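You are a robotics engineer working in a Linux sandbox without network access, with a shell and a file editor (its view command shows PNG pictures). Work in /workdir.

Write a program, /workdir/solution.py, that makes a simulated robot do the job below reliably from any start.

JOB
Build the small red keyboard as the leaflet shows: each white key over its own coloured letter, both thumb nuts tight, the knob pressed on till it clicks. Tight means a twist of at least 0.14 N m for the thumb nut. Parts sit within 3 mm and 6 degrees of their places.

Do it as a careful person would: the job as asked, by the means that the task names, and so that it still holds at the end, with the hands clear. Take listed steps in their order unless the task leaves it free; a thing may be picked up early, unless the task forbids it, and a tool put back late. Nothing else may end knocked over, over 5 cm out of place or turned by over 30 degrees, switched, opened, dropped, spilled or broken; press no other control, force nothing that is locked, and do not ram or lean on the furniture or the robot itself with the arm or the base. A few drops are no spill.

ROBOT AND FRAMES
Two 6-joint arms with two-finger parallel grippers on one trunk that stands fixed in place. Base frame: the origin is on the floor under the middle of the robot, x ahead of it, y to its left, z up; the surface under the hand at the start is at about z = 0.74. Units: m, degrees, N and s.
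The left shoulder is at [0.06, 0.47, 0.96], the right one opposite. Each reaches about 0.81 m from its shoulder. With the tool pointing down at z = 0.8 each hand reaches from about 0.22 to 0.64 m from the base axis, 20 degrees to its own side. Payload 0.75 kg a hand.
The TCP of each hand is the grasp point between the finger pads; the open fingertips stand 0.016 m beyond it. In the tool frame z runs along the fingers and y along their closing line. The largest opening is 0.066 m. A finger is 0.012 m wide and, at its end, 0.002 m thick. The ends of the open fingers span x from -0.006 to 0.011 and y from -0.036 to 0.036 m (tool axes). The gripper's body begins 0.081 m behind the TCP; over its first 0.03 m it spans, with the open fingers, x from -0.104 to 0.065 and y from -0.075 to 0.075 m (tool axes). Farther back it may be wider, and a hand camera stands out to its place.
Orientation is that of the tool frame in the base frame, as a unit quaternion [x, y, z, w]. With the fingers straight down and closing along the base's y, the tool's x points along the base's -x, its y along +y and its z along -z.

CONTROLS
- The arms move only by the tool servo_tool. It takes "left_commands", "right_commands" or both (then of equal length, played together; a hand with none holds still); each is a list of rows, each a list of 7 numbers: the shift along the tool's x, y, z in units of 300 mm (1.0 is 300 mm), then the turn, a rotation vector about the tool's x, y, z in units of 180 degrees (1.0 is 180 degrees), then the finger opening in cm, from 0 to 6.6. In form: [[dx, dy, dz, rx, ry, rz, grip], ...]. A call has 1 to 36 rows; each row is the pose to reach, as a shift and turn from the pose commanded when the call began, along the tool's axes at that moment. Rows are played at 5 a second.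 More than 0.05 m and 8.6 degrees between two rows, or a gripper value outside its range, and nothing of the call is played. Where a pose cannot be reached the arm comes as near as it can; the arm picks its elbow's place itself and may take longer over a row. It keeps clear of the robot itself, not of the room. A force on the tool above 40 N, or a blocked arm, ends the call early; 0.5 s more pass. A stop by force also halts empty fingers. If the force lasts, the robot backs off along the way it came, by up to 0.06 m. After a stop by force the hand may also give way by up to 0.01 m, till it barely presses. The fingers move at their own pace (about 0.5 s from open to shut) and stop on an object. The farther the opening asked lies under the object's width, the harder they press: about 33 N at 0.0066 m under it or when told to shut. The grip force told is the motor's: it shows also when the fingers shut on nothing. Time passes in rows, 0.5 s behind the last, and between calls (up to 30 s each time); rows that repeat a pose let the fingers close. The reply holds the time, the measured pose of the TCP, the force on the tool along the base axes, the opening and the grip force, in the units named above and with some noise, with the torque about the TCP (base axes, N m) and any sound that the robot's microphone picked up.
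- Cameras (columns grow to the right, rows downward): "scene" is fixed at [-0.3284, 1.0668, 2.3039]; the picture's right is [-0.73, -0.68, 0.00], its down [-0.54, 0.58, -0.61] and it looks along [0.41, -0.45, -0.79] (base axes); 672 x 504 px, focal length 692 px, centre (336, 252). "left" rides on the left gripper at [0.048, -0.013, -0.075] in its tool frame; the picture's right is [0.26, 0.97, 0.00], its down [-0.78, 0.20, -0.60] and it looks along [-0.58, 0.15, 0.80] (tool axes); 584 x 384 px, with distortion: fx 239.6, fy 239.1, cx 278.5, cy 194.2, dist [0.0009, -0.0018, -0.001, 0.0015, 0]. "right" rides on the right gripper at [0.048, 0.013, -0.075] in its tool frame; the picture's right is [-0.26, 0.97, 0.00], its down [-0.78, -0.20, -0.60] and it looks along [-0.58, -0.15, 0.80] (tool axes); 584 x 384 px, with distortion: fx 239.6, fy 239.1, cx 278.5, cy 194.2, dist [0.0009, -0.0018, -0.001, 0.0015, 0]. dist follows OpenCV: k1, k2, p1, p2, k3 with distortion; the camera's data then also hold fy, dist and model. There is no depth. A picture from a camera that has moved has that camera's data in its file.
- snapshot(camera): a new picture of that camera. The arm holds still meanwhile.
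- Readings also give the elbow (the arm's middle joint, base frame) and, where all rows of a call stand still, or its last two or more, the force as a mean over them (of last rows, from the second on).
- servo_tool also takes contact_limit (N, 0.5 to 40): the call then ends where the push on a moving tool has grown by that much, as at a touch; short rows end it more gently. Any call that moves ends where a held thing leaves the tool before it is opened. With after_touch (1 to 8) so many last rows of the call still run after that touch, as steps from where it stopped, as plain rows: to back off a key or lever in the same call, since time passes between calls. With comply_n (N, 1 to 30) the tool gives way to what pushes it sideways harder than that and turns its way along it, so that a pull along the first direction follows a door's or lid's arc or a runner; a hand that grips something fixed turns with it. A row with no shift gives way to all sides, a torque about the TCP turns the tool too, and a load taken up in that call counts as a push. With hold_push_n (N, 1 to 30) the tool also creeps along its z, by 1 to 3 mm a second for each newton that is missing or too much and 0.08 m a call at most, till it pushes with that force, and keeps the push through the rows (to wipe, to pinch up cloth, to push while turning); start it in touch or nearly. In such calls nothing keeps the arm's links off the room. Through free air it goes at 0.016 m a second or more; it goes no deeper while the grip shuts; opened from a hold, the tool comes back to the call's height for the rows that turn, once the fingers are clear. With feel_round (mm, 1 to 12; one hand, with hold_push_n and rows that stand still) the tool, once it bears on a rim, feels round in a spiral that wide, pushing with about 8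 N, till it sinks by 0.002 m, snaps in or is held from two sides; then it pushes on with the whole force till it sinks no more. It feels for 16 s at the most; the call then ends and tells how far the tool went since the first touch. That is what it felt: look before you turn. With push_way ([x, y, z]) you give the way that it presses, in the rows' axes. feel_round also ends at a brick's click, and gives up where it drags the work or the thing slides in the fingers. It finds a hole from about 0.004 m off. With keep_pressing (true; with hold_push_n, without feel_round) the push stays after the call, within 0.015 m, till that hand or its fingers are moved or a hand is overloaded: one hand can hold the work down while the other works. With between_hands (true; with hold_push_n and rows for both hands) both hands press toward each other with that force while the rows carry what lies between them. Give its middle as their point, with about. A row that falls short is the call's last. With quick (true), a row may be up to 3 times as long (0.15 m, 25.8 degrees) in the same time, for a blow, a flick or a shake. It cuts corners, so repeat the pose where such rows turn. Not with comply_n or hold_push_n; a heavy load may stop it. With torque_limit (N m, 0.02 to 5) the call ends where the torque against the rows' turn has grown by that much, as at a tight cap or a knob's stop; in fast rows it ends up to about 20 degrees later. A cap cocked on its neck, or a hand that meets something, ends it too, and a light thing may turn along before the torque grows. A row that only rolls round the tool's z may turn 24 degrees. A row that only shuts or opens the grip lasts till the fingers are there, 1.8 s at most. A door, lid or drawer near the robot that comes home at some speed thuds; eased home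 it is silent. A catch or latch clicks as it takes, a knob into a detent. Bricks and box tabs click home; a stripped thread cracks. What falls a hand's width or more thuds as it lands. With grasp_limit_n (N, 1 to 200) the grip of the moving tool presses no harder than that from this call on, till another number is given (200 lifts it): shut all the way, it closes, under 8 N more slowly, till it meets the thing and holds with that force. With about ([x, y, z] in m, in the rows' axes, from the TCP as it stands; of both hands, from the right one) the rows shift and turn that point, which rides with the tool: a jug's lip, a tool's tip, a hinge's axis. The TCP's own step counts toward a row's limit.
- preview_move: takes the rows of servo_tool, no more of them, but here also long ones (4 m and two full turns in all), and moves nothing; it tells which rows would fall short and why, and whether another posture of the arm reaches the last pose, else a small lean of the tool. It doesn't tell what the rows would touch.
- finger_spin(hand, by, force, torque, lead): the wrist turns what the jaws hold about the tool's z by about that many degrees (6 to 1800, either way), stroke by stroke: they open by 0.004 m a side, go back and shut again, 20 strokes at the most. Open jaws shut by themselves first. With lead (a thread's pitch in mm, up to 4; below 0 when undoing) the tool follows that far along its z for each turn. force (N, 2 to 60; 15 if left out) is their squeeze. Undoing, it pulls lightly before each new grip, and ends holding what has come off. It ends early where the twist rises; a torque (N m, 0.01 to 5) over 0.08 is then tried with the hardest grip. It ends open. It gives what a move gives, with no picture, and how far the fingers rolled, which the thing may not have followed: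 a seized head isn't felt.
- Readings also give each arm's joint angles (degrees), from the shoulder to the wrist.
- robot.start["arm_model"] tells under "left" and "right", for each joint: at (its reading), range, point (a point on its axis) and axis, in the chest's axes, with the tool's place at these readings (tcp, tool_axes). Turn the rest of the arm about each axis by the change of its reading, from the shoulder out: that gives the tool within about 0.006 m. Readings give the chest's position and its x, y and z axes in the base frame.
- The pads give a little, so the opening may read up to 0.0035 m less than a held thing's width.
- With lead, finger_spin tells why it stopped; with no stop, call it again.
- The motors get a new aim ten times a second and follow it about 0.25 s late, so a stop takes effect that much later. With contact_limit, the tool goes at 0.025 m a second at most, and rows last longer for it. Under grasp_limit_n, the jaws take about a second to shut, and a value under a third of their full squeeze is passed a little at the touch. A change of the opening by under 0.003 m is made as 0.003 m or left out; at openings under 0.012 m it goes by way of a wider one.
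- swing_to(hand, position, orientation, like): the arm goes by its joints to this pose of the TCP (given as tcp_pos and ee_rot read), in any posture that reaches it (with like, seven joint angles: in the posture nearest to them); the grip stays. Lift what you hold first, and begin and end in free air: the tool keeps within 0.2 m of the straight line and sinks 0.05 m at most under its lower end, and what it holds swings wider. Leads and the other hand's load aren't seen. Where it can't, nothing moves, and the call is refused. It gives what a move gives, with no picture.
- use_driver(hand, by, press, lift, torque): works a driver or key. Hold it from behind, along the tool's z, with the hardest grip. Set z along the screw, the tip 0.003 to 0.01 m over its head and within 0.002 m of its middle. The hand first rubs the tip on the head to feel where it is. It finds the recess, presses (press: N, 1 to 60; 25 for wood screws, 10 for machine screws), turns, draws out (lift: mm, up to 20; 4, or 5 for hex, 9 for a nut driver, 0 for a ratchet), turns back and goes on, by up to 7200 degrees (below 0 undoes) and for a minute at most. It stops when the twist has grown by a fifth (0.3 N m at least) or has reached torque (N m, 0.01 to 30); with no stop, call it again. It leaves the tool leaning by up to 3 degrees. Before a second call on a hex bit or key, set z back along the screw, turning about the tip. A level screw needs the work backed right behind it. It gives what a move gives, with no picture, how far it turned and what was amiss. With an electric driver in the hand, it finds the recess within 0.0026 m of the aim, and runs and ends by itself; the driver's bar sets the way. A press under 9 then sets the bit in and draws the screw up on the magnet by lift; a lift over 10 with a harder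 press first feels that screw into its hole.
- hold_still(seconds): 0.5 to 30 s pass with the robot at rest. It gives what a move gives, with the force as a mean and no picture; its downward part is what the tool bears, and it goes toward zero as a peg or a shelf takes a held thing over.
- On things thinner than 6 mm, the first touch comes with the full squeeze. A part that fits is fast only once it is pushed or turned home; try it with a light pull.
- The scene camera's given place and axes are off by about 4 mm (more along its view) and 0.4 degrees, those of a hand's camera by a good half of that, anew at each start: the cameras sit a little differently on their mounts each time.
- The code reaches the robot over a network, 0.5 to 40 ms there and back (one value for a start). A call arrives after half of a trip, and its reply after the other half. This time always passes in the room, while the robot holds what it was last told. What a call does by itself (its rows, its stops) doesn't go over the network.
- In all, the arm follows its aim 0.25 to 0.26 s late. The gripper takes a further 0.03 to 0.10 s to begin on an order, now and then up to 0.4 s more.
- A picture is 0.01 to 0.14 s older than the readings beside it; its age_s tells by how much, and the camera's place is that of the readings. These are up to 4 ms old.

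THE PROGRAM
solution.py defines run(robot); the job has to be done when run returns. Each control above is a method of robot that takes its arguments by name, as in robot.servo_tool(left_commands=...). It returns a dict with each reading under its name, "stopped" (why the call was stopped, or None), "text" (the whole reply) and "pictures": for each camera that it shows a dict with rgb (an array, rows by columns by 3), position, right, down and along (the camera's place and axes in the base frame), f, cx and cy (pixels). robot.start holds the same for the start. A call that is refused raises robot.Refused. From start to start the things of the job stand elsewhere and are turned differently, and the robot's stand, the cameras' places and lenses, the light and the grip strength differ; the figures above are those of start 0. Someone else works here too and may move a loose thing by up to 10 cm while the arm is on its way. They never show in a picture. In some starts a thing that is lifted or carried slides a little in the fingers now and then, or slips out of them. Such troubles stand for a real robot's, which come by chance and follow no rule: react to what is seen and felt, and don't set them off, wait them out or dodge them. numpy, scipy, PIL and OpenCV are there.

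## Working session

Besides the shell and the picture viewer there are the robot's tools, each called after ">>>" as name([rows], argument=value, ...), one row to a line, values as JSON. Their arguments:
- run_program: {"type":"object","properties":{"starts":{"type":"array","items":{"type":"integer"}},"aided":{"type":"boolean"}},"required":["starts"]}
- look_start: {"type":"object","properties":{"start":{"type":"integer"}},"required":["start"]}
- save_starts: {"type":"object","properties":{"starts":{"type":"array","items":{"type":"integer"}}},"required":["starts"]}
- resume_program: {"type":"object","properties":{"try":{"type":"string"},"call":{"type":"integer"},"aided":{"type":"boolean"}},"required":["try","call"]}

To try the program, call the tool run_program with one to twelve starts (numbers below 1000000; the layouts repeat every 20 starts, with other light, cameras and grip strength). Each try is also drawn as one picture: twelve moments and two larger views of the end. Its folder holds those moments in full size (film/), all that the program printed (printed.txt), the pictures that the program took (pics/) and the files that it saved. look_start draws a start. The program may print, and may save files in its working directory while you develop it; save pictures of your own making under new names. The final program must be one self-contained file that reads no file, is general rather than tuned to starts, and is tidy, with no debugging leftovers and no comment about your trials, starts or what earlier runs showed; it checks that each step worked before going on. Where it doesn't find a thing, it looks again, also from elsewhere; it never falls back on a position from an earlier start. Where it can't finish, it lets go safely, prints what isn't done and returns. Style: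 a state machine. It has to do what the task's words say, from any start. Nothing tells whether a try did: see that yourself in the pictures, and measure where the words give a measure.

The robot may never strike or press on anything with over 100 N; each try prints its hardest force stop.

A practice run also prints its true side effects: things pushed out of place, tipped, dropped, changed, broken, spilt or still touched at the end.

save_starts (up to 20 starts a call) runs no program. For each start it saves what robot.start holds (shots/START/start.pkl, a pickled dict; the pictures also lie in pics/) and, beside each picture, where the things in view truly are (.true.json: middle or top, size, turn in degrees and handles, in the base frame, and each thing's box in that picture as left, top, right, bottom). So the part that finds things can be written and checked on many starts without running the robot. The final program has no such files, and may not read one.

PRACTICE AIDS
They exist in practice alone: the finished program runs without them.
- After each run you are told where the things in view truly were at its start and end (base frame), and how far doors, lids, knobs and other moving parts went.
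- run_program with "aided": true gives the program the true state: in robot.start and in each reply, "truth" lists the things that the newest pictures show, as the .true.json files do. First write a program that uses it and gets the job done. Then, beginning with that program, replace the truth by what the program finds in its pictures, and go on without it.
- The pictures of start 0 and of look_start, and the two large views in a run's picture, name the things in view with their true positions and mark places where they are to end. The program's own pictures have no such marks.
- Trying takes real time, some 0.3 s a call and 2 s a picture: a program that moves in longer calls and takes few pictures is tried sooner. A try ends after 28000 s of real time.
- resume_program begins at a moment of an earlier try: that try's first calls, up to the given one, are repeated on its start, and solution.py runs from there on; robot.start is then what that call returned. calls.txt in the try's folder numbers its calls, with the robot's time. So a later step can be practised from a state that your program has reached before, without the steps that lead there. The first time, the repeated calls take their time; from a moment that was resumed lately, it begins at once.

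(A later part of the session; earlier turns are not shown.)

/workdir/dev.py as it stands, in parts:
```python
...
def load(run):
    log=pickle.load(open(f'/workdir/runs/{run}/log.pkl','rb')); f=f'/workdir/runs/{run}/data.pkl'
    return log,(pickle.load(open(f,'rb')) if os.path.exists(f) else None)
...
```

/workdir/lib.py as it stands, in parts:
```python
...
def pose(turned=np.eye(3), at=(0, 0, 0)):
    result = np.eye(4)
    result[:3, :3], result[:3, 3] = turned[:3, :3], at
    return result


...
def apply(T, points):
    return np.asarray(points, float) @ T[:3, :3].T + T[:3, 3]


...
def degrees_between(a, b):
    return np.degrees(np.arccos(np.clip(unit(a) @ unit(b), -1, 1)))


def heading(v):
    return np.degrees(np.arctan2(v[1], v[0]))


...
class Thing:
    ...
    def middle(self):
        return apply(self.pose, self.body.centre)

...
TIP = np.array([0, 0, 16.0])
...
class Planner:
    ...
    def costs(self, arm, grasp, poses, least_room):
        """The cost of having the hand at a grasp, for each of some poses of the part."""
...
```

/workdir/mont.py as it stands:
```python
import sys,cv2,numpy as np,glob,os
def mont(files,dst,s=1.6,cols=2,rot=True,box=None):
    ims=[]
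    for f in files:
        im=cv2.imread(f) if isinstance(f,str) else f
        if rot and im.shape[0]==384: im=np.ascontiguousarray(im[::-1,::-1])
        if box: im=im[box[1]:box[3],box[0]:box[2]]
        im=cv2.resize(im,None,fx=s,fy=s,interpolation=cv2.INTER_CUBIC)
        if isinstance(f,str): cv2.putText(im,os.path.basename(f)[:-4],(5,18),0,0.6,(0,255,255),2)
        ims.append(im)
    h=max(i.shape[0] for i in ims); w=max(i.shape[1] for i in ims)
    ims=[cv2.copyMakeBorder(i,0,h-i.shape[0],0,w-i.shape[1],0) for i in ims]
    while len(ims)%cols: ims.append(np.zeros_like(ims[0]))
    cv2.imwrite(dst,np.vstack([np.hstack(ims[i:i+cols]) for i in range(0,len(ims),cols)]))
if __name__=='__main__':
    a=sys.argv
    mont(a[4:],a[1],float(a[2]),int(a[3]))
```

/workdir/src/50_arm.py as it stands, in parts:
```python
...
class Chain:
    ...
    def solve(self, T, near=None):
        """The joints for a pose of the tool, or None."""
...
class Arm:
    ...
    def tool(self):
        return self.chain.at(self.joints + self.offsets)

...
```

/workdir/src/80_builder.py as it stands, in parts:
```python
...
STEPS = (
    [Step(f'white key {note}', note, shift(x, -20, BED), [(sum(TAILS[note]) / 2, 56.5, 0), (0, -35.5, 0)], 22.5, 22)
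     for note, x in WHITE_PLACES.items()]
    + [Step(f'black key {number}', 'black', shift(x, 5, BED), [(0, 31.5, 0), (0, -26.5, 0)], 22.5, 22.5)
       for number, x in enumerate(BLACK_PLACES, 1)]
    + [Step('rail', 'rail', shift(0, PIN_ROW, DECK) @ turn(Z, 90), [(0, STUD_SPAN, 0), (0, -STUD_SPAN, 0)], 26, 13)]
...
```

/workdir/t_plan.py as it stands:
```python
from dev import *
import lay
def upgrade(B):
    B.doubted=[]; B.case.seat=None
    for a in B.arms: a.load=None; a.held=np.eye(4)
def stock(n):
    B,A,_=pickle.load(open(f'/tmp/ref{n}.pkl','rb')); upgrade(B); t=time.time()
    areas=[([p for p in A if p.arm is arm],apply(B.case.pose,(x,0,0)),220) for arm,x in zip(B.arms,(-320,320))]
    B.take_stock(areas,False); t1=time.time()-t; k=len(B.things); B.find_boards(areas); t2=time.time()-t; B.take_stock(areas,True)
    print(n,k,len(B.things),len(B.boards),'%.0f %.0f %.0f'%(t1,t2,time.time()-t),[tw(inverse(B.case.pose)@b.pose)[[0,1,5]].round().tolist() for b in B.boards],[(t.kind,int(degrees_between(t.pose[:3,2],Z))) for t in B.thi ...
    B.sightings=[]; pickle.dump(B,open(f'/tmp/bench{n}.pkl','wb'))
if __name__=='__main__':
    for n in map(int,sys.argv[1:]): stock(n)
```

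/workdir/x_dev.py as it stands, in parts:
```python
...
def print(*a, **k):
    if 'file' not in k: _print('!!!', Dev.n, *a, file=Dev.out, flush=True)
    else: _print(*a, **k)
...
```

```bash
cd /workdir && export OMP_NUM_THREADS=1 OPENBLAS_NUM_THREADS=1; cat t_plan2.py t_p8.py; ls /tmp/bench*.pkl /tmp/ref*.pkl; (timeout 500 python t_plan2.py 8 9 10 11 12 13 > /tmp/o1.txt 2>&1 & timeout 500 python t_plan2.py 14 15 16 17 18 19 > /tmp/o2.txt 2>&1; wait); cat /tmp/o1.txt /tmp/o2.txt | cut -c1-260
```

```text
from dev import *
def sketch(B,marks,n):
    im=np.full((330,830,3),50,np.uint8); c=B.case.middle
    P=lambda p:np.int32(np.c_[(c[1]+470-p[:,1])*.8,(c[0]+190-p[:,0])*.8])
    for th in B.boards+[B.case]+B.things:
        for pc in th.body.pieces[:2]: cv2.fillConvexPoly(im,cv2.convexHull(P(apply(th.pose,pc.corners))),PAINTS[pc.paint][::-1])
    for k,T,tool,op in marks:
        for pc in BODIES[k].pieces[:2]: cv2.polylines(im,[cv2.convexHull(P(apply(T,pc.corners)))],True,(0,255,0),1)
        cv2.putText(im,k[:2],tuple(map(int,P(T[None,:3,3])[0])),0,.4,(0,255,255),1)
    cv2.putText(im,str(n),(5,20),0,.7,(0,255,255),2); return im
def describe(pl,th):
    g=pl.grasp; tip=apply(g.tool,TIP)
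    return '%s%s%.1f(y%d p%d s%d)'%(th.kind[:2],':' if pl.rest is None else '>'+pl.arm.side[0],pl.cost,tip[1] if th.kind not in ROUND else 0,round(degrees_between(g.tool[:3,2],-Z)),(g.opening-g.width)/2)
if __name__=='__main__':
  ims=[]
  for n in map(int,sys.argv[1:]):
    B=pickle.load(open(f'/tmp/bench{n}.pkl','rb')); B0=pickle.load(open(f'/tmp/bench{n}.pkl','rb')); t=time.time(); out=[]; marks=[]
    for st in STEPS:
        parts=sorted([x for x in B.loose if x.kind==st.kind],key=lambda x:-x.middle[1]); th=parts[0]
        for k in range(5):
            pl=Planner(B,th,st.seat,[]).best()
            if pl is None: out.append(th.kind+' NONE'); break
            if pl.rest is not None or pl.cost>1.5: out.append(describe(pl,th))
            if pl.rest is None: break
            th.pose=pl.rest if not(th.kind in ROUND and pl.rest[2,2]>.5) else resting(th.kind,pl.rest[:2,3],B.ground(pl.rest[:3,3]),np.eye(4)); marks.append((th.kind,pl.rest,0,0))
        th.seat=st.seat; B.place_case(B.case.pose)
    print(n,'%.0fs'%(time.time()-t),' '.join(out)); ims.append(sketch(B0,marks,n))
  sheet(ims,'v/plan%s.png'%sys.argv[1],2)
from dev import *
B=pickle.load(open('/tmp/bench8.pkl','rb')); th=[t for t in B.things if t.kind=='F'][0]
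P=Planner(B,th,STEPS[3].seat,[]); pk=list(P.picks(B.arms,P.grasps)); poses,on=P.rests()[-1]
for pl in pk:
    if abs(pl.grasp.tool[1,2])>.4:
        c=P.costs(pl.arm,pl.grasp,poses,1); r=P.with_rest(pl)
        print(pl.arm.side,'%.1f'%pl.cost,apply(pl.grasp.tool,TIP),pl.grasp.tool[:3,2],pl.grasp.tool[:3,0],np.isfinite(c).sum(),np.isfinite(c+on).sum(),r and r.cost)
/tmp/bench10.pkl
/tmp/bench11.pkl
/tmp/bench12.pkl
/tmp/bench13.pkl
/tmp/bench14.pkl
/tmp/bench15.pkl
/tmp/bench16.pkl
/tmp/bench17.pkl
/tmp/bench18.pkl
/tmp/bench19.pkl
/tmp/bench8.pkl
/tmp/bench9.pkl
/tmp/ref10.pkl
/tmp/ref11.pkl
/tmp/ref12.pkl
/tmp/ref13.pkl
/tmp/ref14.pkl
/tmp/ref15.pkl
/tmp/ref16.pkl
/tmp/ref17.pkl
/tmp/ref18.pkl
/tmp/ref19.pkl
/tmp/ref8.pkl
/tmp/ref9.pkl
8 18s D>r5.4(y-30 p0 s7) F NONE C'>r5.2(y-30 p0 s7) bl>r4.1(y-24 p0 s6) bl>r4.3(y-8 p0 s6) ra:1.8(y65 p0 s7) nu>r8.9(y0 p15 s7) kn>r3.5(y0 p0 s7)
9 17s F>r4.6(y-30 p0 s7) C'>l6.7(y3 p30 s7) bl>r4.2(y-8 p15 s6) ra:1.6(y65 p0 s7) nu>l3.9(y0 p30 s7) kn>r4.5(y0 p15 s7)
10 16s F>r4.6(y-30 p0 s7) C'>r4.0(y-30 p0 s7) bl>r3.4(y-8 p0 s6) bl>r3.7(y-8 p0 s6) ra:1.7(y65 p0 s7)
11 16s F>r4.3(y-30 p0 s7) C'>r3.9(y-30 p0 s7) bl>r3.5(y-8 p0 s6) ra:1.8(y65 p0 s7) kn>r3.4(y0 p0 s7)
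12 18s F>r4.7(y-30 p0 s7) C'>r3.9(y-30 p0 s7) bl>l4.8(y-8 p15 s6) bl>r4.0(y-8 p0 s6) ra:1.5(y65 p0 s7) nu>r3.4(y0 p0 s7) kn>r3.4(y0 p0 s7)
13 12s D>r5.9(y-52 p0 s7) F>r8.9(y-30 p0 s7) C'>r4.9(y-30 p15 s7) bl>r3.9(y-8 p0 s6) ra:1.7(y65 p0 s7) kn>l3.6(y0 p15 s7)
14 20s F>r4.2(y-30 p0 s7) C'>r3.9(y-30 p0 s7) bl>r5.0(y-24 p15 s6) ra:1.6(y65 p0 s7) nu>r3.4(y0 p0 s7) kn>r3.5(y0 p0 s7)
15 20s D>r6.1(y-30 p0 s7) F>r6.4(y3 p0 s6) bl>l4.6(y-8 p15 s6) bl>r3.9(y-8 p0 s6) ra:1.8(y65 p0 s7) nu>r3.3(y0 p0 s7) nu>r4.7(y0 p15 s7) kn>r3.3(y0 p0 s7)
16 20s F>r5.1(y3 p0 s6) C'>r4.1(y-30 p0 s7) bl>r3.7(y-8 p0 s6) ra:1.6(y65 p0 s7) kn>r3.4(y0 p0 s7)
17 16s F>r4.4(y-30 p0 s7) bl>r11.7(y-24 p30 s6) ra:1.5(y65 p0 s7) nu>r4.3(y0 p15 s7) nu>r3.3(y0 p0 s7)
18 19s D>r4.5(y-30 p0 s7) F>r4.9(y-30 p0 s7) A>l5.5(y-30 p30 s7) C'>r4.5(y-30 p0 s7) bl:2.5(y6 p0 s6) bl>r4.1(y-8 p0 s6) ra:1.7(y65 p0 s7) nu>r3.4(y0 p0 s7) nu>r3.6(y0 p0 s7) kn>r5.6(y0 p30 s7)
19 16s F>r4.3(y-30 p0 s7) C'>r4.5(y3 p0 s7) bl>r4.0(y-8 p0 s6) ra:1.7(y65 p0 s7) kn>r3.3(y0 p0 s7)
```

```bash
cd /workdir && python -c "
import cv2,numpy as np
a=cv2.imread('v/plan8.png');b=cv2.imread('v/plan14.png');cv2.imwrite('v/a.png',np.vstack([a,b]))"; export OMP_NUM_THREADS=1; python - <<'E'
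from dev import *
for n in range(8,20):
    B=pickle.load(open(f'/tmp/bench{n}.pkl','rb'))
    print(n,[(t.kind,t.middle.round().tolist(),int(degrees_between(t.pose[:3,2],Z)),'y-hd %d'%heading(t.pose[:3,1])) for t in B.things if t.pose[2,2]<.997])
E
```

```text
8 [("C'", [307.0, -178.0, 755.0], 13, 'y-hd 99'), ('F', [471.0, -268.0, 747.0], 89, 'y-hd -179')]
9 [('F', [424.0, -109.0, 754.0], 6, 'y-hd 18'), ('nut', [371.0, 187.0, 752.0], 43, 'y-hd -179')]
10 []
11 [('F', [353.0, -174.0, 756.0], 4, 'y-hd -152')]
12 []
13 []
14 [('black', [404.0, 46.0, 757.0], 6, 'y-hd -168')]
15 [('D', [360.0, -211.0, 756.0], 4, 'y-hd 79')]
16 [('F', [451.0, -156.0, 760.0], 7, 'y-hd 154'), ('G', [465.0, 739.0, 753.0], 6, 'y-hd 160'), ('black', [278.0, 416.0, 768.0], 9, 'y-hd -90')]
17 [('black', [560.0, -132.0, 771.0], 8, 'y-hd -7')]
18 [('knob', [548.0, -205.0, 754.0], 14, 'y-hd 94'), ('black', [465.0, -195.0, 762.0], 4, 'y-hd -5'), ('black', [466.0, 423.0, 762.0], 6, 'y-hd 0')]
19 [('black', [418.0, 654.0, 763.0], 9, 'y-hd 1')]
```

View /workdir/v/a.png

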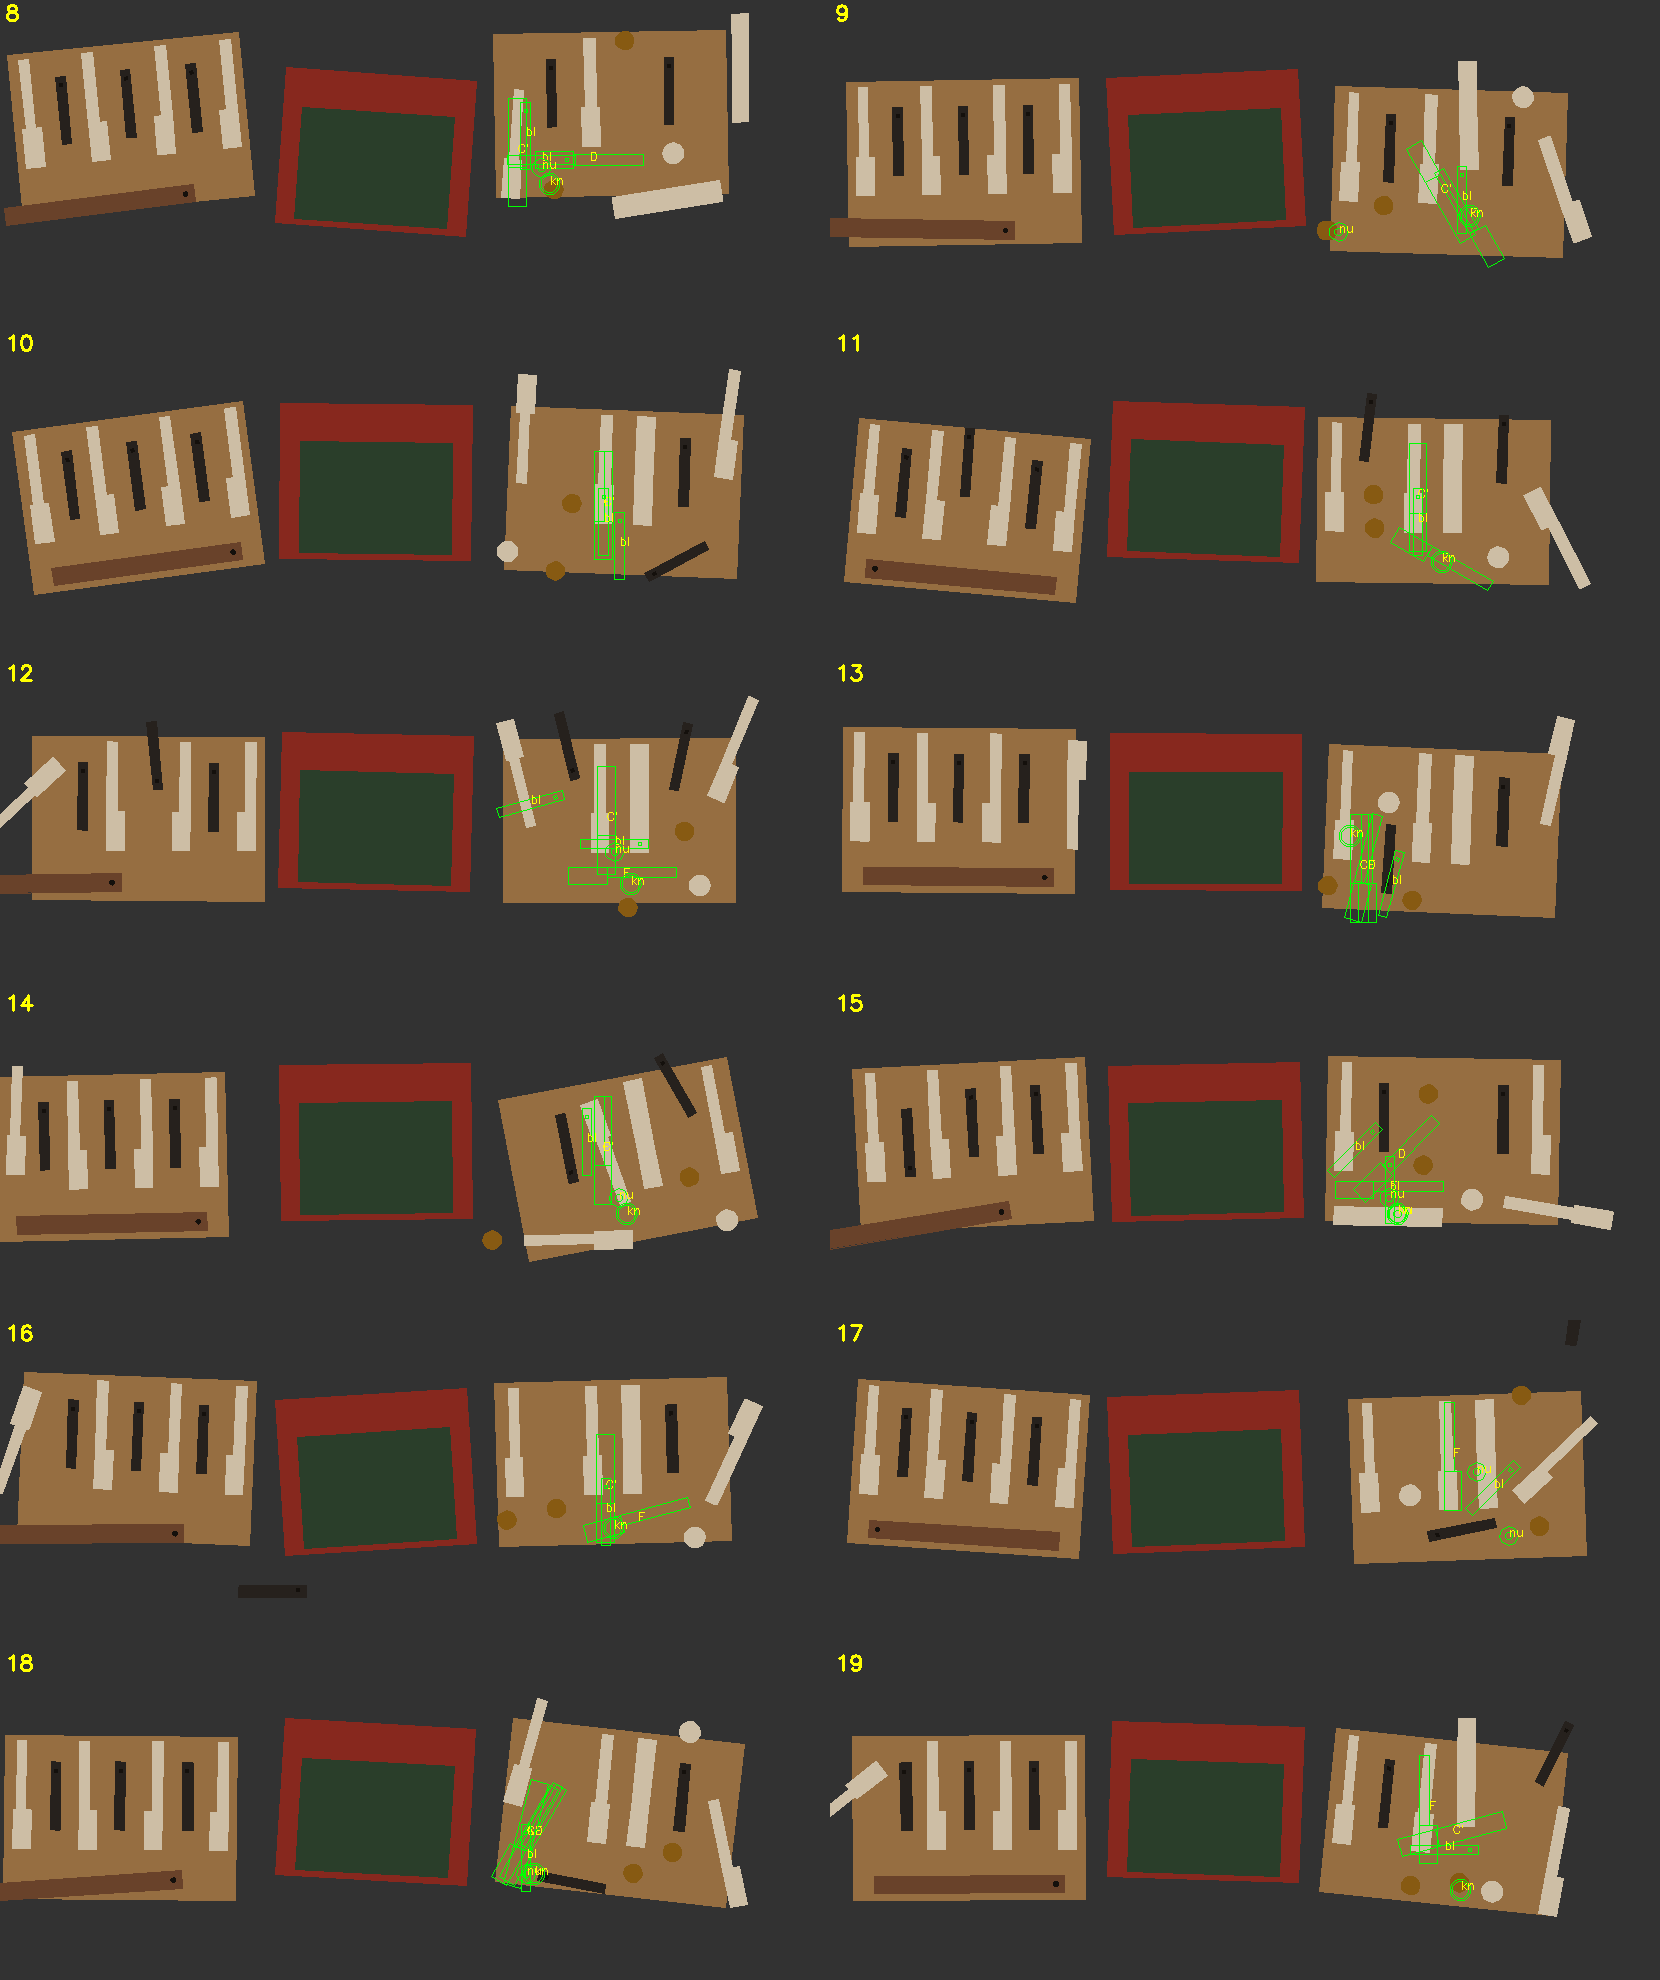

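```bash
cd /workdir && export OMP_NUM_THREADS=1 OPENBLAS_NUM_THREADS=1; (timeout 550 python t_plan.py 16 17 > /tmp/o2.txt 2>&1 &  python t_p8.py | cut -c1-160 | head -40; wait); cat /tmp/o2.txt; python - <<'E'
import json,glob
for n in (8,16,17):
    seen={}
    for f in glob.glob(f'/workdir/shots/{n}/pics/*.true.json'):
        d=json.load(open(f)); d=d if isinstance(d,list) else d.get('things',d)
        for t in d: seen[tuple(t['centre'])]=t
    print(n,[(t['name'][:9],[round(1000*x) for x in t['centre']],t.get('yaw'),t.get('tilt')) for t in seen.values() if t['centre'][1]<.15 and (n!=8 or t['centre'][1]<-.2)])
E
```

```text
right 16.1 [-2.2 48.  10. ] [-0.87  0.5  -0.  ] [0.5  0.87 0.  ] 0 0 None
right 16.6 [  7.1 -30.   10. ] [-0.87  0.5  -0.  ] [-0.5  -0.87  0.  ] 0 0 None
right 17.1 [  7.1 -30.   10. ] [-0.87  0.5  -0.  ] [-0.5  -0.87  0.  ] 0 0 None
right 17.6 [-2.2 25.  10. ] [-0.87  0.5  -0.  ] [0.5  0.87 0.  ] 0 0 None
right 19.9 [-2.2  3.  10. ] [-0.87  0.5  -0.  ] [0.5  0.87 0.  ] 0 0 None
right 20.7 [  7.1 -30.   10. ] [-0.87  0.5  -0.  ] [0.5  0.87 0.  ] 0 0 None
right 21.2 [  7.1 -30.   10. ] [-0.87  0.5  -0.  ] [0.5  0.87 0.  ] 0 0 None
16 17 17 2 55 58 58 [[-297.0, 35.0, -6.0], [296.0, -6.0, -2.0]] [('F', 7), ('G', 6)]
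17 17 17 2 58 61 61 [[-297.0, 15.0, -6.0], [327.0, -19.0, -0.0]] [('black', 6)]
8 [('piano key', [473, -269, 751], -71.0, 90)]
16 [('piano key', [469, 13, 756], -89.0, 0), ('piano key', [455, -160, 756], 64.0, 8), ('piano key', [467, 112, 756], -89.0, 0), ('wide pian', [470, -36, 756], -89.0, 0), ('piano key', [527, 60, 762], -101.0, 0), ('piano key', [472, -85, 762], -89.0, 0), ('thumb nut', [369, 120, 752], -71.0, 0)]
17 [('piano key', [379, 30, 756], -87.0, 0), ('piano key', [376, -109, 756], -136.0, 0), ('piano key', [375, 128, 756], -87.0, 0), ('wide pian', [382, -19, 756], -87.0, 0), ('piano key', [403, 87, 762], -83.0, 0), ('piano key', [286, 11, 762], 12.0, 0), ('thumb nut', [292, -87, 752], -94.0, 0)]
```

```bash
cd /workdir && export OMP_NUM_THREADS=1 OPENBLAS_NUM_THREADS=1; python - <<'E'
from dev import *
for n in (16,17):
    B=pickle.load(open(f'/tmp/bench{n}.pkl','rb')); print([t.middle.round().tolist() for t in B.things if t.kind=='black'])
B=pickle.load(open('/tmp/bench8.pkl','rb')); c=B.right.chain
print(np.degrees(c.limits).T, np.degrees(c.zero)); print(c.points, c.axes, c.span, c.wrist)
th=[t for t in B.things if t.kind=='F'][0]; print(th.pose)
P=Planner(B,th,STEPS[3].seat,[])
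for g in P.grasps:
    T=th.pose@g.tool
    if T[2,2]<-.8 and g.tool[1,2]<-.4 and g.opening-g.width>10:
        j=c.solve(T); print(apply(g.tool,TIP),g.tool[:3,0],P.costs(B.right,g,th.pose[None],-3),None if j is None else np.degrees(j).round())
E
```

```text
[[468.0, -82.0, 765.0], [467.0, 503.0, 760.0], [470.0, 585.0, 760.0], [474.0, 667.0, 760.0], [523.0, 63.0, 765.0]]
[[286.0, 9.0, 763.0], [390.0, 624.0, 762.0], [396.0, 705.0, 762.0], [385.0, 542.0, 762.0], [559.0, -132.0, 772.0]]
[[-175. -104.    2. -175. -105. -175.]
 [ 175.   70.  178.  175.  126.  175.]] [40.96  9.01 84.43  0.06 87.84 40.68]
[[  60.  -469.9  911.8]
 [  60.  -469.9  959.9]
 [ 139.9 -400.6 1246.9]
 [ 290.6 -269.7 1234.9]
 [ 366.  -204.3 1228.9]
 [ 364.2 -205.7 1124.2]] [[ 0.    0.    1.  ]
 [-0.66  0.76  0.  ]
 [-0.66  0.76  0.  ]
 [ 0.75  0.65 -0.06]
 [-0.66  0.76  0.  ]
 [-0.02 -0.01 -1.  ]] 605.8332670413024 [  -0.08   -0.05 -199.75]
[[  -0.     -1.      0.01  471.15]
 [   0.01   -0.01   -1.   -258.44]
 [   1.     -0.      0.01  747.28]
 [   0.      0.      0.      1.  ]]
[  7.1 -52.   10. ] [ 0.5  -0.87  0.  ] [4.92] [  30.   35.  106.  -50.   20. -106.]
[  7.1 -52.   10. ] [-0.5   0.87  0.  ] [5.62] [ 30.  35. 106. -50.  20.  74.]
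[  7.1 -30.   10. ] [ 0.5  -0.87  0.  ] [1.81] [ 31.  32. 111. -57.  19. -98.]
[  7.1 -30.   10. ] [-0.5   0.87  0.  ] [2.43] [ 31.  32. 111. -56.  19.  82.]
[-2.2  3.  10. ] [ 0.5  -0.87  0.  ] [inf] [ 34.  31. 118. -70.  18. -81.]
[-2.2  3.  10. ] [-0.5   0.87  0.  ] [inf] [ 34.  31. 117. -70.  18.  99.]
[-2.2 25.  10. ] [ 0.5  -0.87  0.  ] [inf] [ 36.  29. 122. -76.  18. -73.]
[-2.2 25.  10. ] [-0.5   0.87  0.  ] [inf] [ 36.  29. 122. -76.  18. 107.]
[-2.2 48.  10. ] [ 0.5  -0.87  0.  ] [inf] [ 39.  27. 126. -82.  19. -65.]
[-2.2 48.  10. ] [-0.5   0.87  0.  ] [inf] [ 39.  27. 126. -82.  19. 115.]
```

```bash
cd /workdir; ls; wc -l src/*.py; cat mkd.sh; cat src/80_builder.py
```

```text
arm0.py
arm_old.py
ba.py
base0.py
cal0.py
casefit.pkl
casefit2.pkl
dev.py
e1.py
e2.py
e3.py
ed.py
fing0.py
frame.pkl
keyfit.pkl
kin0.py
lay.py
lib.py
mk.sh
mkd.sh
mont.py
o2.py
o3.py
ortho.py
pics
rec.py
runs
sfm.py
sfm_obs.pkl
sfm_res.pkl
sh.py
shots
sight.pkl
solution.py
src
start0
t_b.py
t_b2.py
t_b3.py
t_b4.py
t_board.py
t_built.py
t_c.py
t_cal.py
t_cal2.py
t_cal3.py
t_cal4.py
t_cal5.py
t_cal6.py
t_case.py
t_case2.py
t_ck.py
t_col.py
t_dd.py
t_dd2.py
t_det.py
t_ease.py
t_exp.py
t_f.py
t_f2.py
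t_find.py
t_id.py
t_keys.py
t_lag.py
t_m2.py
t_m3.py
t_mos.py
t_n.py
t_n2.py
t_nd.py
t_nu.py
t_p8.py
t_plan.py
t_plan2.py
t_r.py
t_r2.py
t_rc.py
t_rc2.py
t_rc3.py
t_ref.py
t_res.py
t_rl.py
t_rough.py
t_sd.py
t_show.py
t_st.py
t_tq.py
t_tr.py
t_v.py
t_v2.py
t_v3.py
t_v4.py
up.py
v
x_common.py
x_dev.py
x_fine.py
x_id.py
x_keys.py
x_nut1.py
x_nut2.py
x_nut3.py
x_nut4.py
x_survey.py
   98 src/10_geometry.py
  125 src/20_shapes.py
   94 src/25_parts.py
  179 src/40_vision.py
  105 src/45_search.py
  149 src/47_detect.py
  255 src/50_arm.py
   45 src/55_calibration.py
  188 src/60_bench.py
  197 src/70_planner.py
  403 src/80_builder.py
 1838 total
#!/bin/bash
# development build; optional argument: a saved state to resume from; ONLY="'rail','nut'" limits the steps
cd /workdir; R=None; [ -n "$1" ] && R="'$1'"; O=None; [ -n "$ONLY" ] && O="($ONLY,)"; (cat src/[0-9]*.py; sed "s#RESUME_PATH#$R#; s#ONLY_KINDS#$O#" x_dev.py) > solution.py; python -c "import ast;ast.parse(open('solution.py').read())"; python -m pyflakes solution.py 2>/dev/null | head
# ---------------------------------------------------------------------------
# The job, as a state machine: each state is a method that gives the next one.
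# ---------------------------------------------------------------------------

class Step:
    """A part's seat in the case's frame and the holes that lead it there.

    At `over` the seat the holes are just clear of their pins; the fingertips have to stay `tips` over it.
    """

    def __init__(self, name, kind, seat, holes, over, tips=0.0):
        self.name, self.kind, self.seat, self.holes, self.over, self.tips = name, kind, seat, holes, over, tips


STEPS = (
    [Step(f'white key {note}', note, shift(x, -20, BED), [(sum(TAILS[note]) / 2, 56.5, 0), (0, -35.5, 0)], 22.5, 22)
     for note, x in WHITE_PLACES.items()]
    + [Step(f'black key {number}', 'black', shift(x, 5, BED), [(0, 31.5, 0), (0, -26.5, 0)], 22.5, 22.5)
       for number, x in enumerate(BLACK_PLACES, 1)]
    + [Step('rail', 'rail', shift(0, PIN_ROW, DECK) @ turn(Z, 90), [(0, STUD_SPAN, 0), (0, -STUD_SPAN, 0)], 26, 13)]
    + [Step(f'{side} thumb nut', 'nut', shift(x, PIN_ROW, DECK + 14), [(0, 0, 0)], 11.3)
       for side, x in (('left', -STUD_SPAN), ('right', STUD_SPAN))]
    + [Step('knob', 'knob', shift(*SHAFT, 39.5), [(0, 0, 0)], 11.3)])

PADS, IN_HAND = shift(z=12), stiffness([3, 0.7, 3], [2, 4, 1.2])
ON_PINS = stiffness([0.2, 0.3, 4], [3, 0.4, 0.25])
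WOUND_BACK, STROKE, THREAD, TIGHT, TOO_TIGHT = 125.0, 285.0, 5.0, 0.15, 0.45
TROUBLES_PER_STEP, SEARCHES = 14, 6


class Builder:
    def __init__(self, robot):
        self.robot, self.bench, self.steps = robot, Bench(robot), list(STEPS)
        self.part = self.plan = self.origin = self.focus = self.yaw = None
        self.pictures, self.failed, self.troubles, self.misses, self.searches = [], [], 0, 0, 0
        self.resume = self.calibrate

    def run(self):
        state = self.calibrate
        while state:
            try:
                state = state()
            except (Trouble, self.robot.Refused) as trouble:
                self.troubles += 1
                print(f'{state.__name__}: {trouble}')
                state = self.recover if self.troubles < TROUBLES_PER_STEP + 4 else None
        print('Not done: ' + ', '.join(step.name for step in self.steps) if self.steps else 'The keyboard is built.')

    @property
    def step(self):
        return self.steps[0]

    # Getting to know the bench

    def calibrate(self):
        bench = self.bench
        if not bench.sightings:
            bench.sight_case(bench.left.look())
        for arm in bench.arms:
            for picture in bench.tour(arm, CASE_VIEWS[arm.side]):
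                bench.sight_case(picture)
            if sum(sighting.picture.arm is arm for sighting in bench.sightings) < 2:
                raise Trouble(f'the {arm.side} camera does not make out the case')
        self.resume = self.survey
        return self.survey

    def survey(self):
        bench = self.bench
        areas = bench.side_areas(0)
        bench.sight_keys(areas)
        bench.take_stock(areas, False)
        bench.find_boards(areas)
        bench.take_stock(areas, True)
        self.resume = self.draw_near
        return self.draw_near

    def draw_near(self):
        """Pull the case by its front lip if the left arm cannot get over its far stud."""
        bench, arm = self.bench, self.bench.left
        far_stud = shift(STUD_SPAN, PIN_ROW, 100) @ DOWN
        pull = next((pull for pull in range(44) if arm.chain.spare_reach(bench.case.pose @ shift(y=-pull) @ far_stud) > 12), 44)
        self.resume = self.choose
        if pull:
            lip = bench.case.pose @ shift(0, -93.35, BED + 1.5) @ turn(Z, 180) @ DOWN @ shift(*-TIP)
            arm.opening = 24
            bench.travel(arm, shift(z=30) @ lip)
            arm.settle(shift(z=8) @ lip, [TIP], 1)
            arm.move(lip, pace=3, learn=0)
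            arm.grip(0)
            arm.move(shift(*-pull * bench.case.pose[:3, 1]) @ lip, pace=3, learn=0)
            arm.relax()
            arm.grip(20)
            bench.find_case_again()
        return self.choose

    def search(self):
        """Look for missing parts: near where one was last, then everywhere, and again from other sides."""
        bench = self.bench
        if self.searches == SEARCHES:
            print(f'{self.step.name}: not found')
            return self.finish
        yaw = (0, 60, -60)[self.searches // 2]
        if self.searches % 2 == 0 and self.focus is not None:
            arm, centre = bench.nearest_arm(self.focus), np.r_[self.focus[:2], TABLE + 15]
            pictures = [bench.look_at(arm, centre + (x, y, 0), yaw + more, 10, 220)
                        for x, y, more in ((-50, 0, 0), (40, 60, 30), (40, -60, -30))]
            areas = [(pictures, centre, 150)]
        else:
            areas = bench.side_areas(yaw)
            bench.find_boards(areas)
        self.searches += 1
        for area in areas:
            bench.revise(*area)
        for toppled in (False, True):
            bench.take_stock(areas, toppled)
        return self.choose

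    # Fetching a part

    def plan_for(self, part):
        return Planner(self.bench, part, self.step.seat, self.failed).best()

    def choose(self):
        if not self.steps or self.troubles >= TROUBLES_PER_STEP:
            return self.finish
        parts = [thing for thing in self.bench.loose if thing.kind == self.step.kind]
        for self.part in sorted(parts, key=lambda part: (part is not self.part, -part.middle[1])):
            self.plan = self.plan_for(self.part)
            if self.plan:
                return self.inspect
        if parts:
            self.focus = parts[0].middle
            print(f'{self.step.name}: no way to grip it')
        return self.search

    def forget_part(self):
        self.focus = self.part.middle
        self.bench.things.remove(self.part)
        return self.search

    def inspect(self):
        """Look at the part from near by, and plan anew from what is seen."""
        bench, part, arm = self.bench, self.part, self.plan.arm
        arm.opening = FULLY_OPEN
        self.pictures = []
        for yaw, tilt in ((0, 5), (70, 15)):
            self.pictures.append(bench.look_at(arm, part.middle, yaw, tilt, 175))
            found = best_reading(self.pictures, part, bench.scene(part), True)
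            if found.score > (CONVINCING if part.kind in ROUND else 0.55) and upright(found.pose):
                break
        if found.score < BELIEVABLE:
            bench.doubted.append(part)
            return self.forget_part()
        part.pose = found.pose
        for other in bench.loose:
            if other is not part and np.linalg.norm(other.middle - part.middle) < 90:
                found = best_reading(self.pictures, other, bench.scene(other), False)
                other.pose = found.pose if found.score > 0.5 else other.pose
        self.plan = self.plan_for(part)
        return self.pick if self.plan else self.choose

    def pick(self):
        bench, part, arm, grasp = self.bench, self.part, self.plan.arm, self.plan.grasp
        part.pose = part.pose @ self.plan.symmetry
        tips = apply(part.pose @ grasp.tool, TIP)
        clear = Relief(bench.case.middle, bench.scene()).highest(tips, grasp.opening / 2 + 12) - tips[2] + 5
        arm.opening = grasp.opening
        bench.travel(arm, shift(z=max(clear + 12, HOVER)) @ part.pose @ grasp.tool)
        found = fit_part([arm.look()], part.kind, part.pose, bench.scene(part), stiffness([3, 3, 1], [0.7, 0.7, 1.5]))
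        if found.score < 0.3:
            bench.rise(arm)
            self.failed.append(grasp)
            return self.forget_part()
        part.pose = found.pose
        goal = part.pose @ grasp.tool
        self.failed.append(grasp)
        arm.settle(shift(z=clear) @ goal, [TIP], 0.7)
        arm.move(goal, pace=3, learn=0.8)
        if arm.tool[2, 3] > goal[2, 3] + 1.5:
            arm.move(goal, pace=1, learn=0)
        if arm.tool[2, 3] > goal[2, 3] + 3:
            raise Trouble('the fingers do not get down beside the part')
        arm.grip(0, grasp_limit_n=200)
        if not -4 < arm.gap - grasp.width < 7:
            raise Trouble('the fingers have not closed on the part')
        self.failed.pop()
        self.origin, self.misses = part.pose, 0
        arm.load, arm.held = part, inverse(grasp.tool)
        arm.held[[0, 2], 3] = (inverse(arm.tool) @ part.pose)[[0, 2], 3]
        arm.move(shift(z=clear + 5) @ arm.tool, pace=6)
        return self.align if self.plan.rest is None else self.set_down

    def see_load(self, arm):
        """Find from a new picture how the part sits in the fingers; tells whether it could be made out."""
        picture, part = arm.look(), arm.load
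        self.pictures = [picture]

        def fitted(along=0.0, deeper=0.0, pitch=0.0):
            in_pads = shift(along, 0, deeper) @ turn(Y, pitch) @ inverse(PADS) @ arm.held
            return fit([picture], part.body, picture.tool @ PADS @ in_pads, carried(IN_HAND, in_pads), self.bench.scene(part), 20)

        found = fitted()
        if found.score < 0.68:
            slid = [fitted(*slide) for slide in product((-8, 0, 8), (0, 6), range(-40, 41, 10))]
            found = max([found] + slid, key=lambda other: other.score * min(1, other.extent / 25) + 0.05 * (other is found))
        if found.score > 0.5:
            arm.held, part.pose = inverse(picture.tool) @ found.pose, found.pose
        return found.score > 0.5

    def let_go(self, arm, slack):
        arm.load = None
        arm.grip(arm.gap + 2 * slack)

    def set_down(self):
        """Lay the held part down, with the fingertips clear of the ground."""
        bench, arm, part, rest = self.bench, self.plan.arm, self.part, self.plan.rest
        planned = rest @ self.plan.grasp.tool
        bench.travel(arm, bench.raised(arm, planned, HOVER + 10))
        self.see_load(arm)
        goal = rest @ inverse(arm.held) if arm.reaches(rest @ inverse(arm.held)) else planned
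        lowest = apply(goal, np.vstack([apply(arm.held, part.body.corners), TIP + 2 * Z]))[:, 2].min()
        goal = shift(z=apply(rest, part.body.corners)[:, 2].min() - lowest + 0.3) @ goal
        arm.move(bench.raised(arm, goal, 25), pace=8)
        with suppress(Stopped):
            arm.move(goal, pace=3, learn=0)
        self.let_go(arm, (self.plan.grasp.opening - self.plan.grasp.width) / 2)
        part.pose = rest
        arm.move(bench.raised(arm, arm.tool, part.top - apply(arm.tool, TIP)[2] + 8), pace=5)
        return self.choose

    # Building a part in

    def goal(self, height):
        """The tool's pose that holds the part so far over its seat."""
        arm = self.bench.left
        T = self.bench.case.pose @ shift(z=height) @ self.step.seat
        if self.step.kind in ROUND:
            T = T @ turn(Z, self.yaw)
        return T @ inverse(arm.held)

    def align(self):
        """Bring the held part to rest just over its pins."""
        bench, arm, step = self.bench, self.bench.left, self.step
        if step.kind in ROUND:
            self.yaw = 0.0
            T = self.goal(step.over)
            self.yaw = wrapped(heading(arm.rolled(T, WOUND_BACK - 70)[:3, 0]) - heading(T[:3, 0]))
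        bench.travel(arm, self.goal(step.over + 14))
        if not self.see_load(arm) or degrees_between(arm.held[:3, 2], -Z) > (7 if step.kind in ROUND else 12):
            raise Trouble('the part does not sit in the fingers as it should')
        if not bench.follow_case(self.pictures[0]):
            bench.find_case_again()
            raise Trouble('the case was not where it had been')
        arm.settle(self.goal(step.over), apply(arm.held, step.holes), 0.45)
        return {'nut': self.thread, 'knob': self.press}.get(step.kind, self.insert)

    def off_seat(self, height=0.0):
        """How far the worst of the part's holes is beside and above a place over its seat."""
        seat = self.bench.case.pose @ shift(z=height) @ self.step.seat
        off = apply(self.part.pose, self.step.holes) - apply(seat, self.step.holes)
        return np.linalg.norm(off[:, :2], axis=1).max(), off[:, 2].max()

    def see_on_pins(self, height, within):
        if not self.see_load(self.bench.left) or max(self.off_seat(height)) > within:
            raise Trouble('the part has not gone onto its pins')

    def withdraw(self):
        arm = self.bench.left
        arm.move(self.bench.raised(arm, arm.tool, 25), pace=6)
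        return self.check

    def insert(self):
        arm = self.bench.left
        height = max(1.0, self.step.tips - apply(inverse(arm.held), TIP)[2])
        arm.move(self.goal(height), pace=1.6, learn=0)
        self.see_on_pins(height, 3.5)
        self.let_go(arm, 3)
        self.part.pose = self.bench.case.pose @ self.step.seat
        return self.withdraw

    def seen_in_seat(self, within):
        """Look whether the part sits on its pins, at most so far over its seat."""
        bench, arm, part = self.bench, self.bench.left, self.part
        arm.opening = FULLY_OPEN
        self.pictures = []
        for yaw in (-60, 50) if part.kind in NOTES + ('black',) else (0, 50):
            self.pictures.append(bench.look_at(arm, part.middle, yaw, 10, 170))
            bench.follow_case(self.pictures[-1])
            found = fit(self.pictures, part.body, bench.case.pose @ self.step.seat, ON_PINS, bench.scene(part), 14)
            part.pose = found.pose
            if found.score > 0.5 and max(self.off_seat()) < within:
                return True
        return False

    def check(self):
        if not self.seen_in_seat(3):
            raise Trouble('the part does not sit in its seat')
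        self.part.seat = self.steps.pop(0).seat
        self.bench.place_case(self.bench.case.pose)
        self.failed, self.troubles, self.searches, self.resume = [], 0, 0, self.choose
        return self.choose

    def press(self):
        """Push the knob onto its shaft till it clicks."""
        arm = self.bench.left
        arm.move(self.goal(6.5), pace=1, learn=0)
        clicked = any(arm.push(force) for force in (10, 16, 22))
        arm.relax()
        self.see_load(arm)
        if not clicked and self.off_seat()[1] > 1.5:
            raise Trouble('the knob has not clicked')
        self.let_go(arm, 6)
        return self.withdraw

    # The thumb nuts

    def stroke(self, start, degrees, pace, torque):
        """Grip the nut with the last joint at start, turn it and let go; tells whether the twist rose by so much."""
        arm = self.bench.left
        arm.roll_to(start)
        arm.grip(0)
        stopped = arm.gap > 17 and not arm.roll(degrees, pace, torque_limit=torque)
        if arm.gap < 17:
            raise Trouble('the nut is not between the fingers')
        arm.relax()
        arm.grip(34)
        return stopped

    def round_nut(self, height):
        """The tool's pose round the nut, when that is so far over its seat."""
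        nut = self.bench.case.pose @ shift(z=height) @ self.step.seat
        return self.bench.left.rolled(nut @ shift(z=4.5) @ DOWN @ shift(*-TIP), WOUND_BACK)

    def thread(self):
        """Set the nut on its stud, turn it backwards to let it drop in, and give it the first turn."""
        arm = self.bench.left
        arm.move(self.goal(THREAD - 1), pace=1, learn=0)
        arm.roll(-70, 6)
        self.see_on_pins(THREAD, 2.2)
        arm.load, self.part.seat, self.resume = None, self.step.seat, self.find_nut
        self.stroke(np.degrees(arm.joints[5]), STROKE, 8.2, 0.1)
        arm.roll_to(WOUND_BACK)
        arm.move(self.round_nut(THREAD - 1), pace=3, learn=0)
        return self.run_down

    def find_nut(self):
        """Look whether the nut is on its stud, and bring the open fingers round it again."""
        arm = self.bench.left
        self.bench.find_case_again()
        if not self.seen_in_seat(THREAD + 3):
            self.resume = self.choose
            return self.forget_part()
        goal, arm.opening = self.round_nut(np.clip(self.off_seat()[1], 0, THREAD)), 44
        self.bench.travel(arm, shift(z=25) @ goal)
        arm.settle(shift(z=12) @ goal, [TIP], 0.8)
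        arm.move(goal, pace=3, learn=0)
        return self.run_down

    def run_down(self):
        """Spin the nut down its stud till the twist rises."""
        if not any(self.stroke(WOUND_BACK, STROKE, 8.2, 0.07) for _ in range(11)):
            raise Trouble('the nut does not come to a stop')
        return self.tighten

    def tighten(self):
        """Turn the nut in short strokes till the pads slip, and try its twist.

        The hand springs back after a stop, so a plain stroke comes last.
        """
        start = np.clip(np.degrees(self.bench.left.joints[5]), -80, 80)
        for side in (45, -45, 45):
            self.stroke(start + side, 18, 1.5, TOO_TIGHT)
        if not self.stroke(start - 45, 24, 1.5, TIGHT):
            raise Trouble('the nut is not tight yet')
        self.stroke(start + 45, 14, 1.5, TOO_TIGHT)
        return self.withdraw

    # Ending

    def recover(self):
        """After a trouble: get clear, and go on with what is still in the hand or look what has become of it."""
        bench, giving_up = self.bench, self.troubles >= TROUBLES_PER_STEP
        for arm in bench.arms:
            lost = arm.load and arm.gap < EMPTY_GAP
            if lost or (not arm.load and arm.opening == 0):
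                self.let_go(arm, 5)
            bench.rise(arm)
            if lost:
                return self.forget_part()
            if arm.load:
                self.misses += 1
                if self.misses > (1 if self.plan.rest is None else 2) or giving_up:
                    self.plan.rest = self.origin
                return self.align if self.plan.rest is None else self.set_down
        return self.finish if giving_up else self.resume

    def finish(self):
        for arm in self.bench.arms:
            self.bench.park(arm)


def run(robot):
    Builder(robot).run()
```

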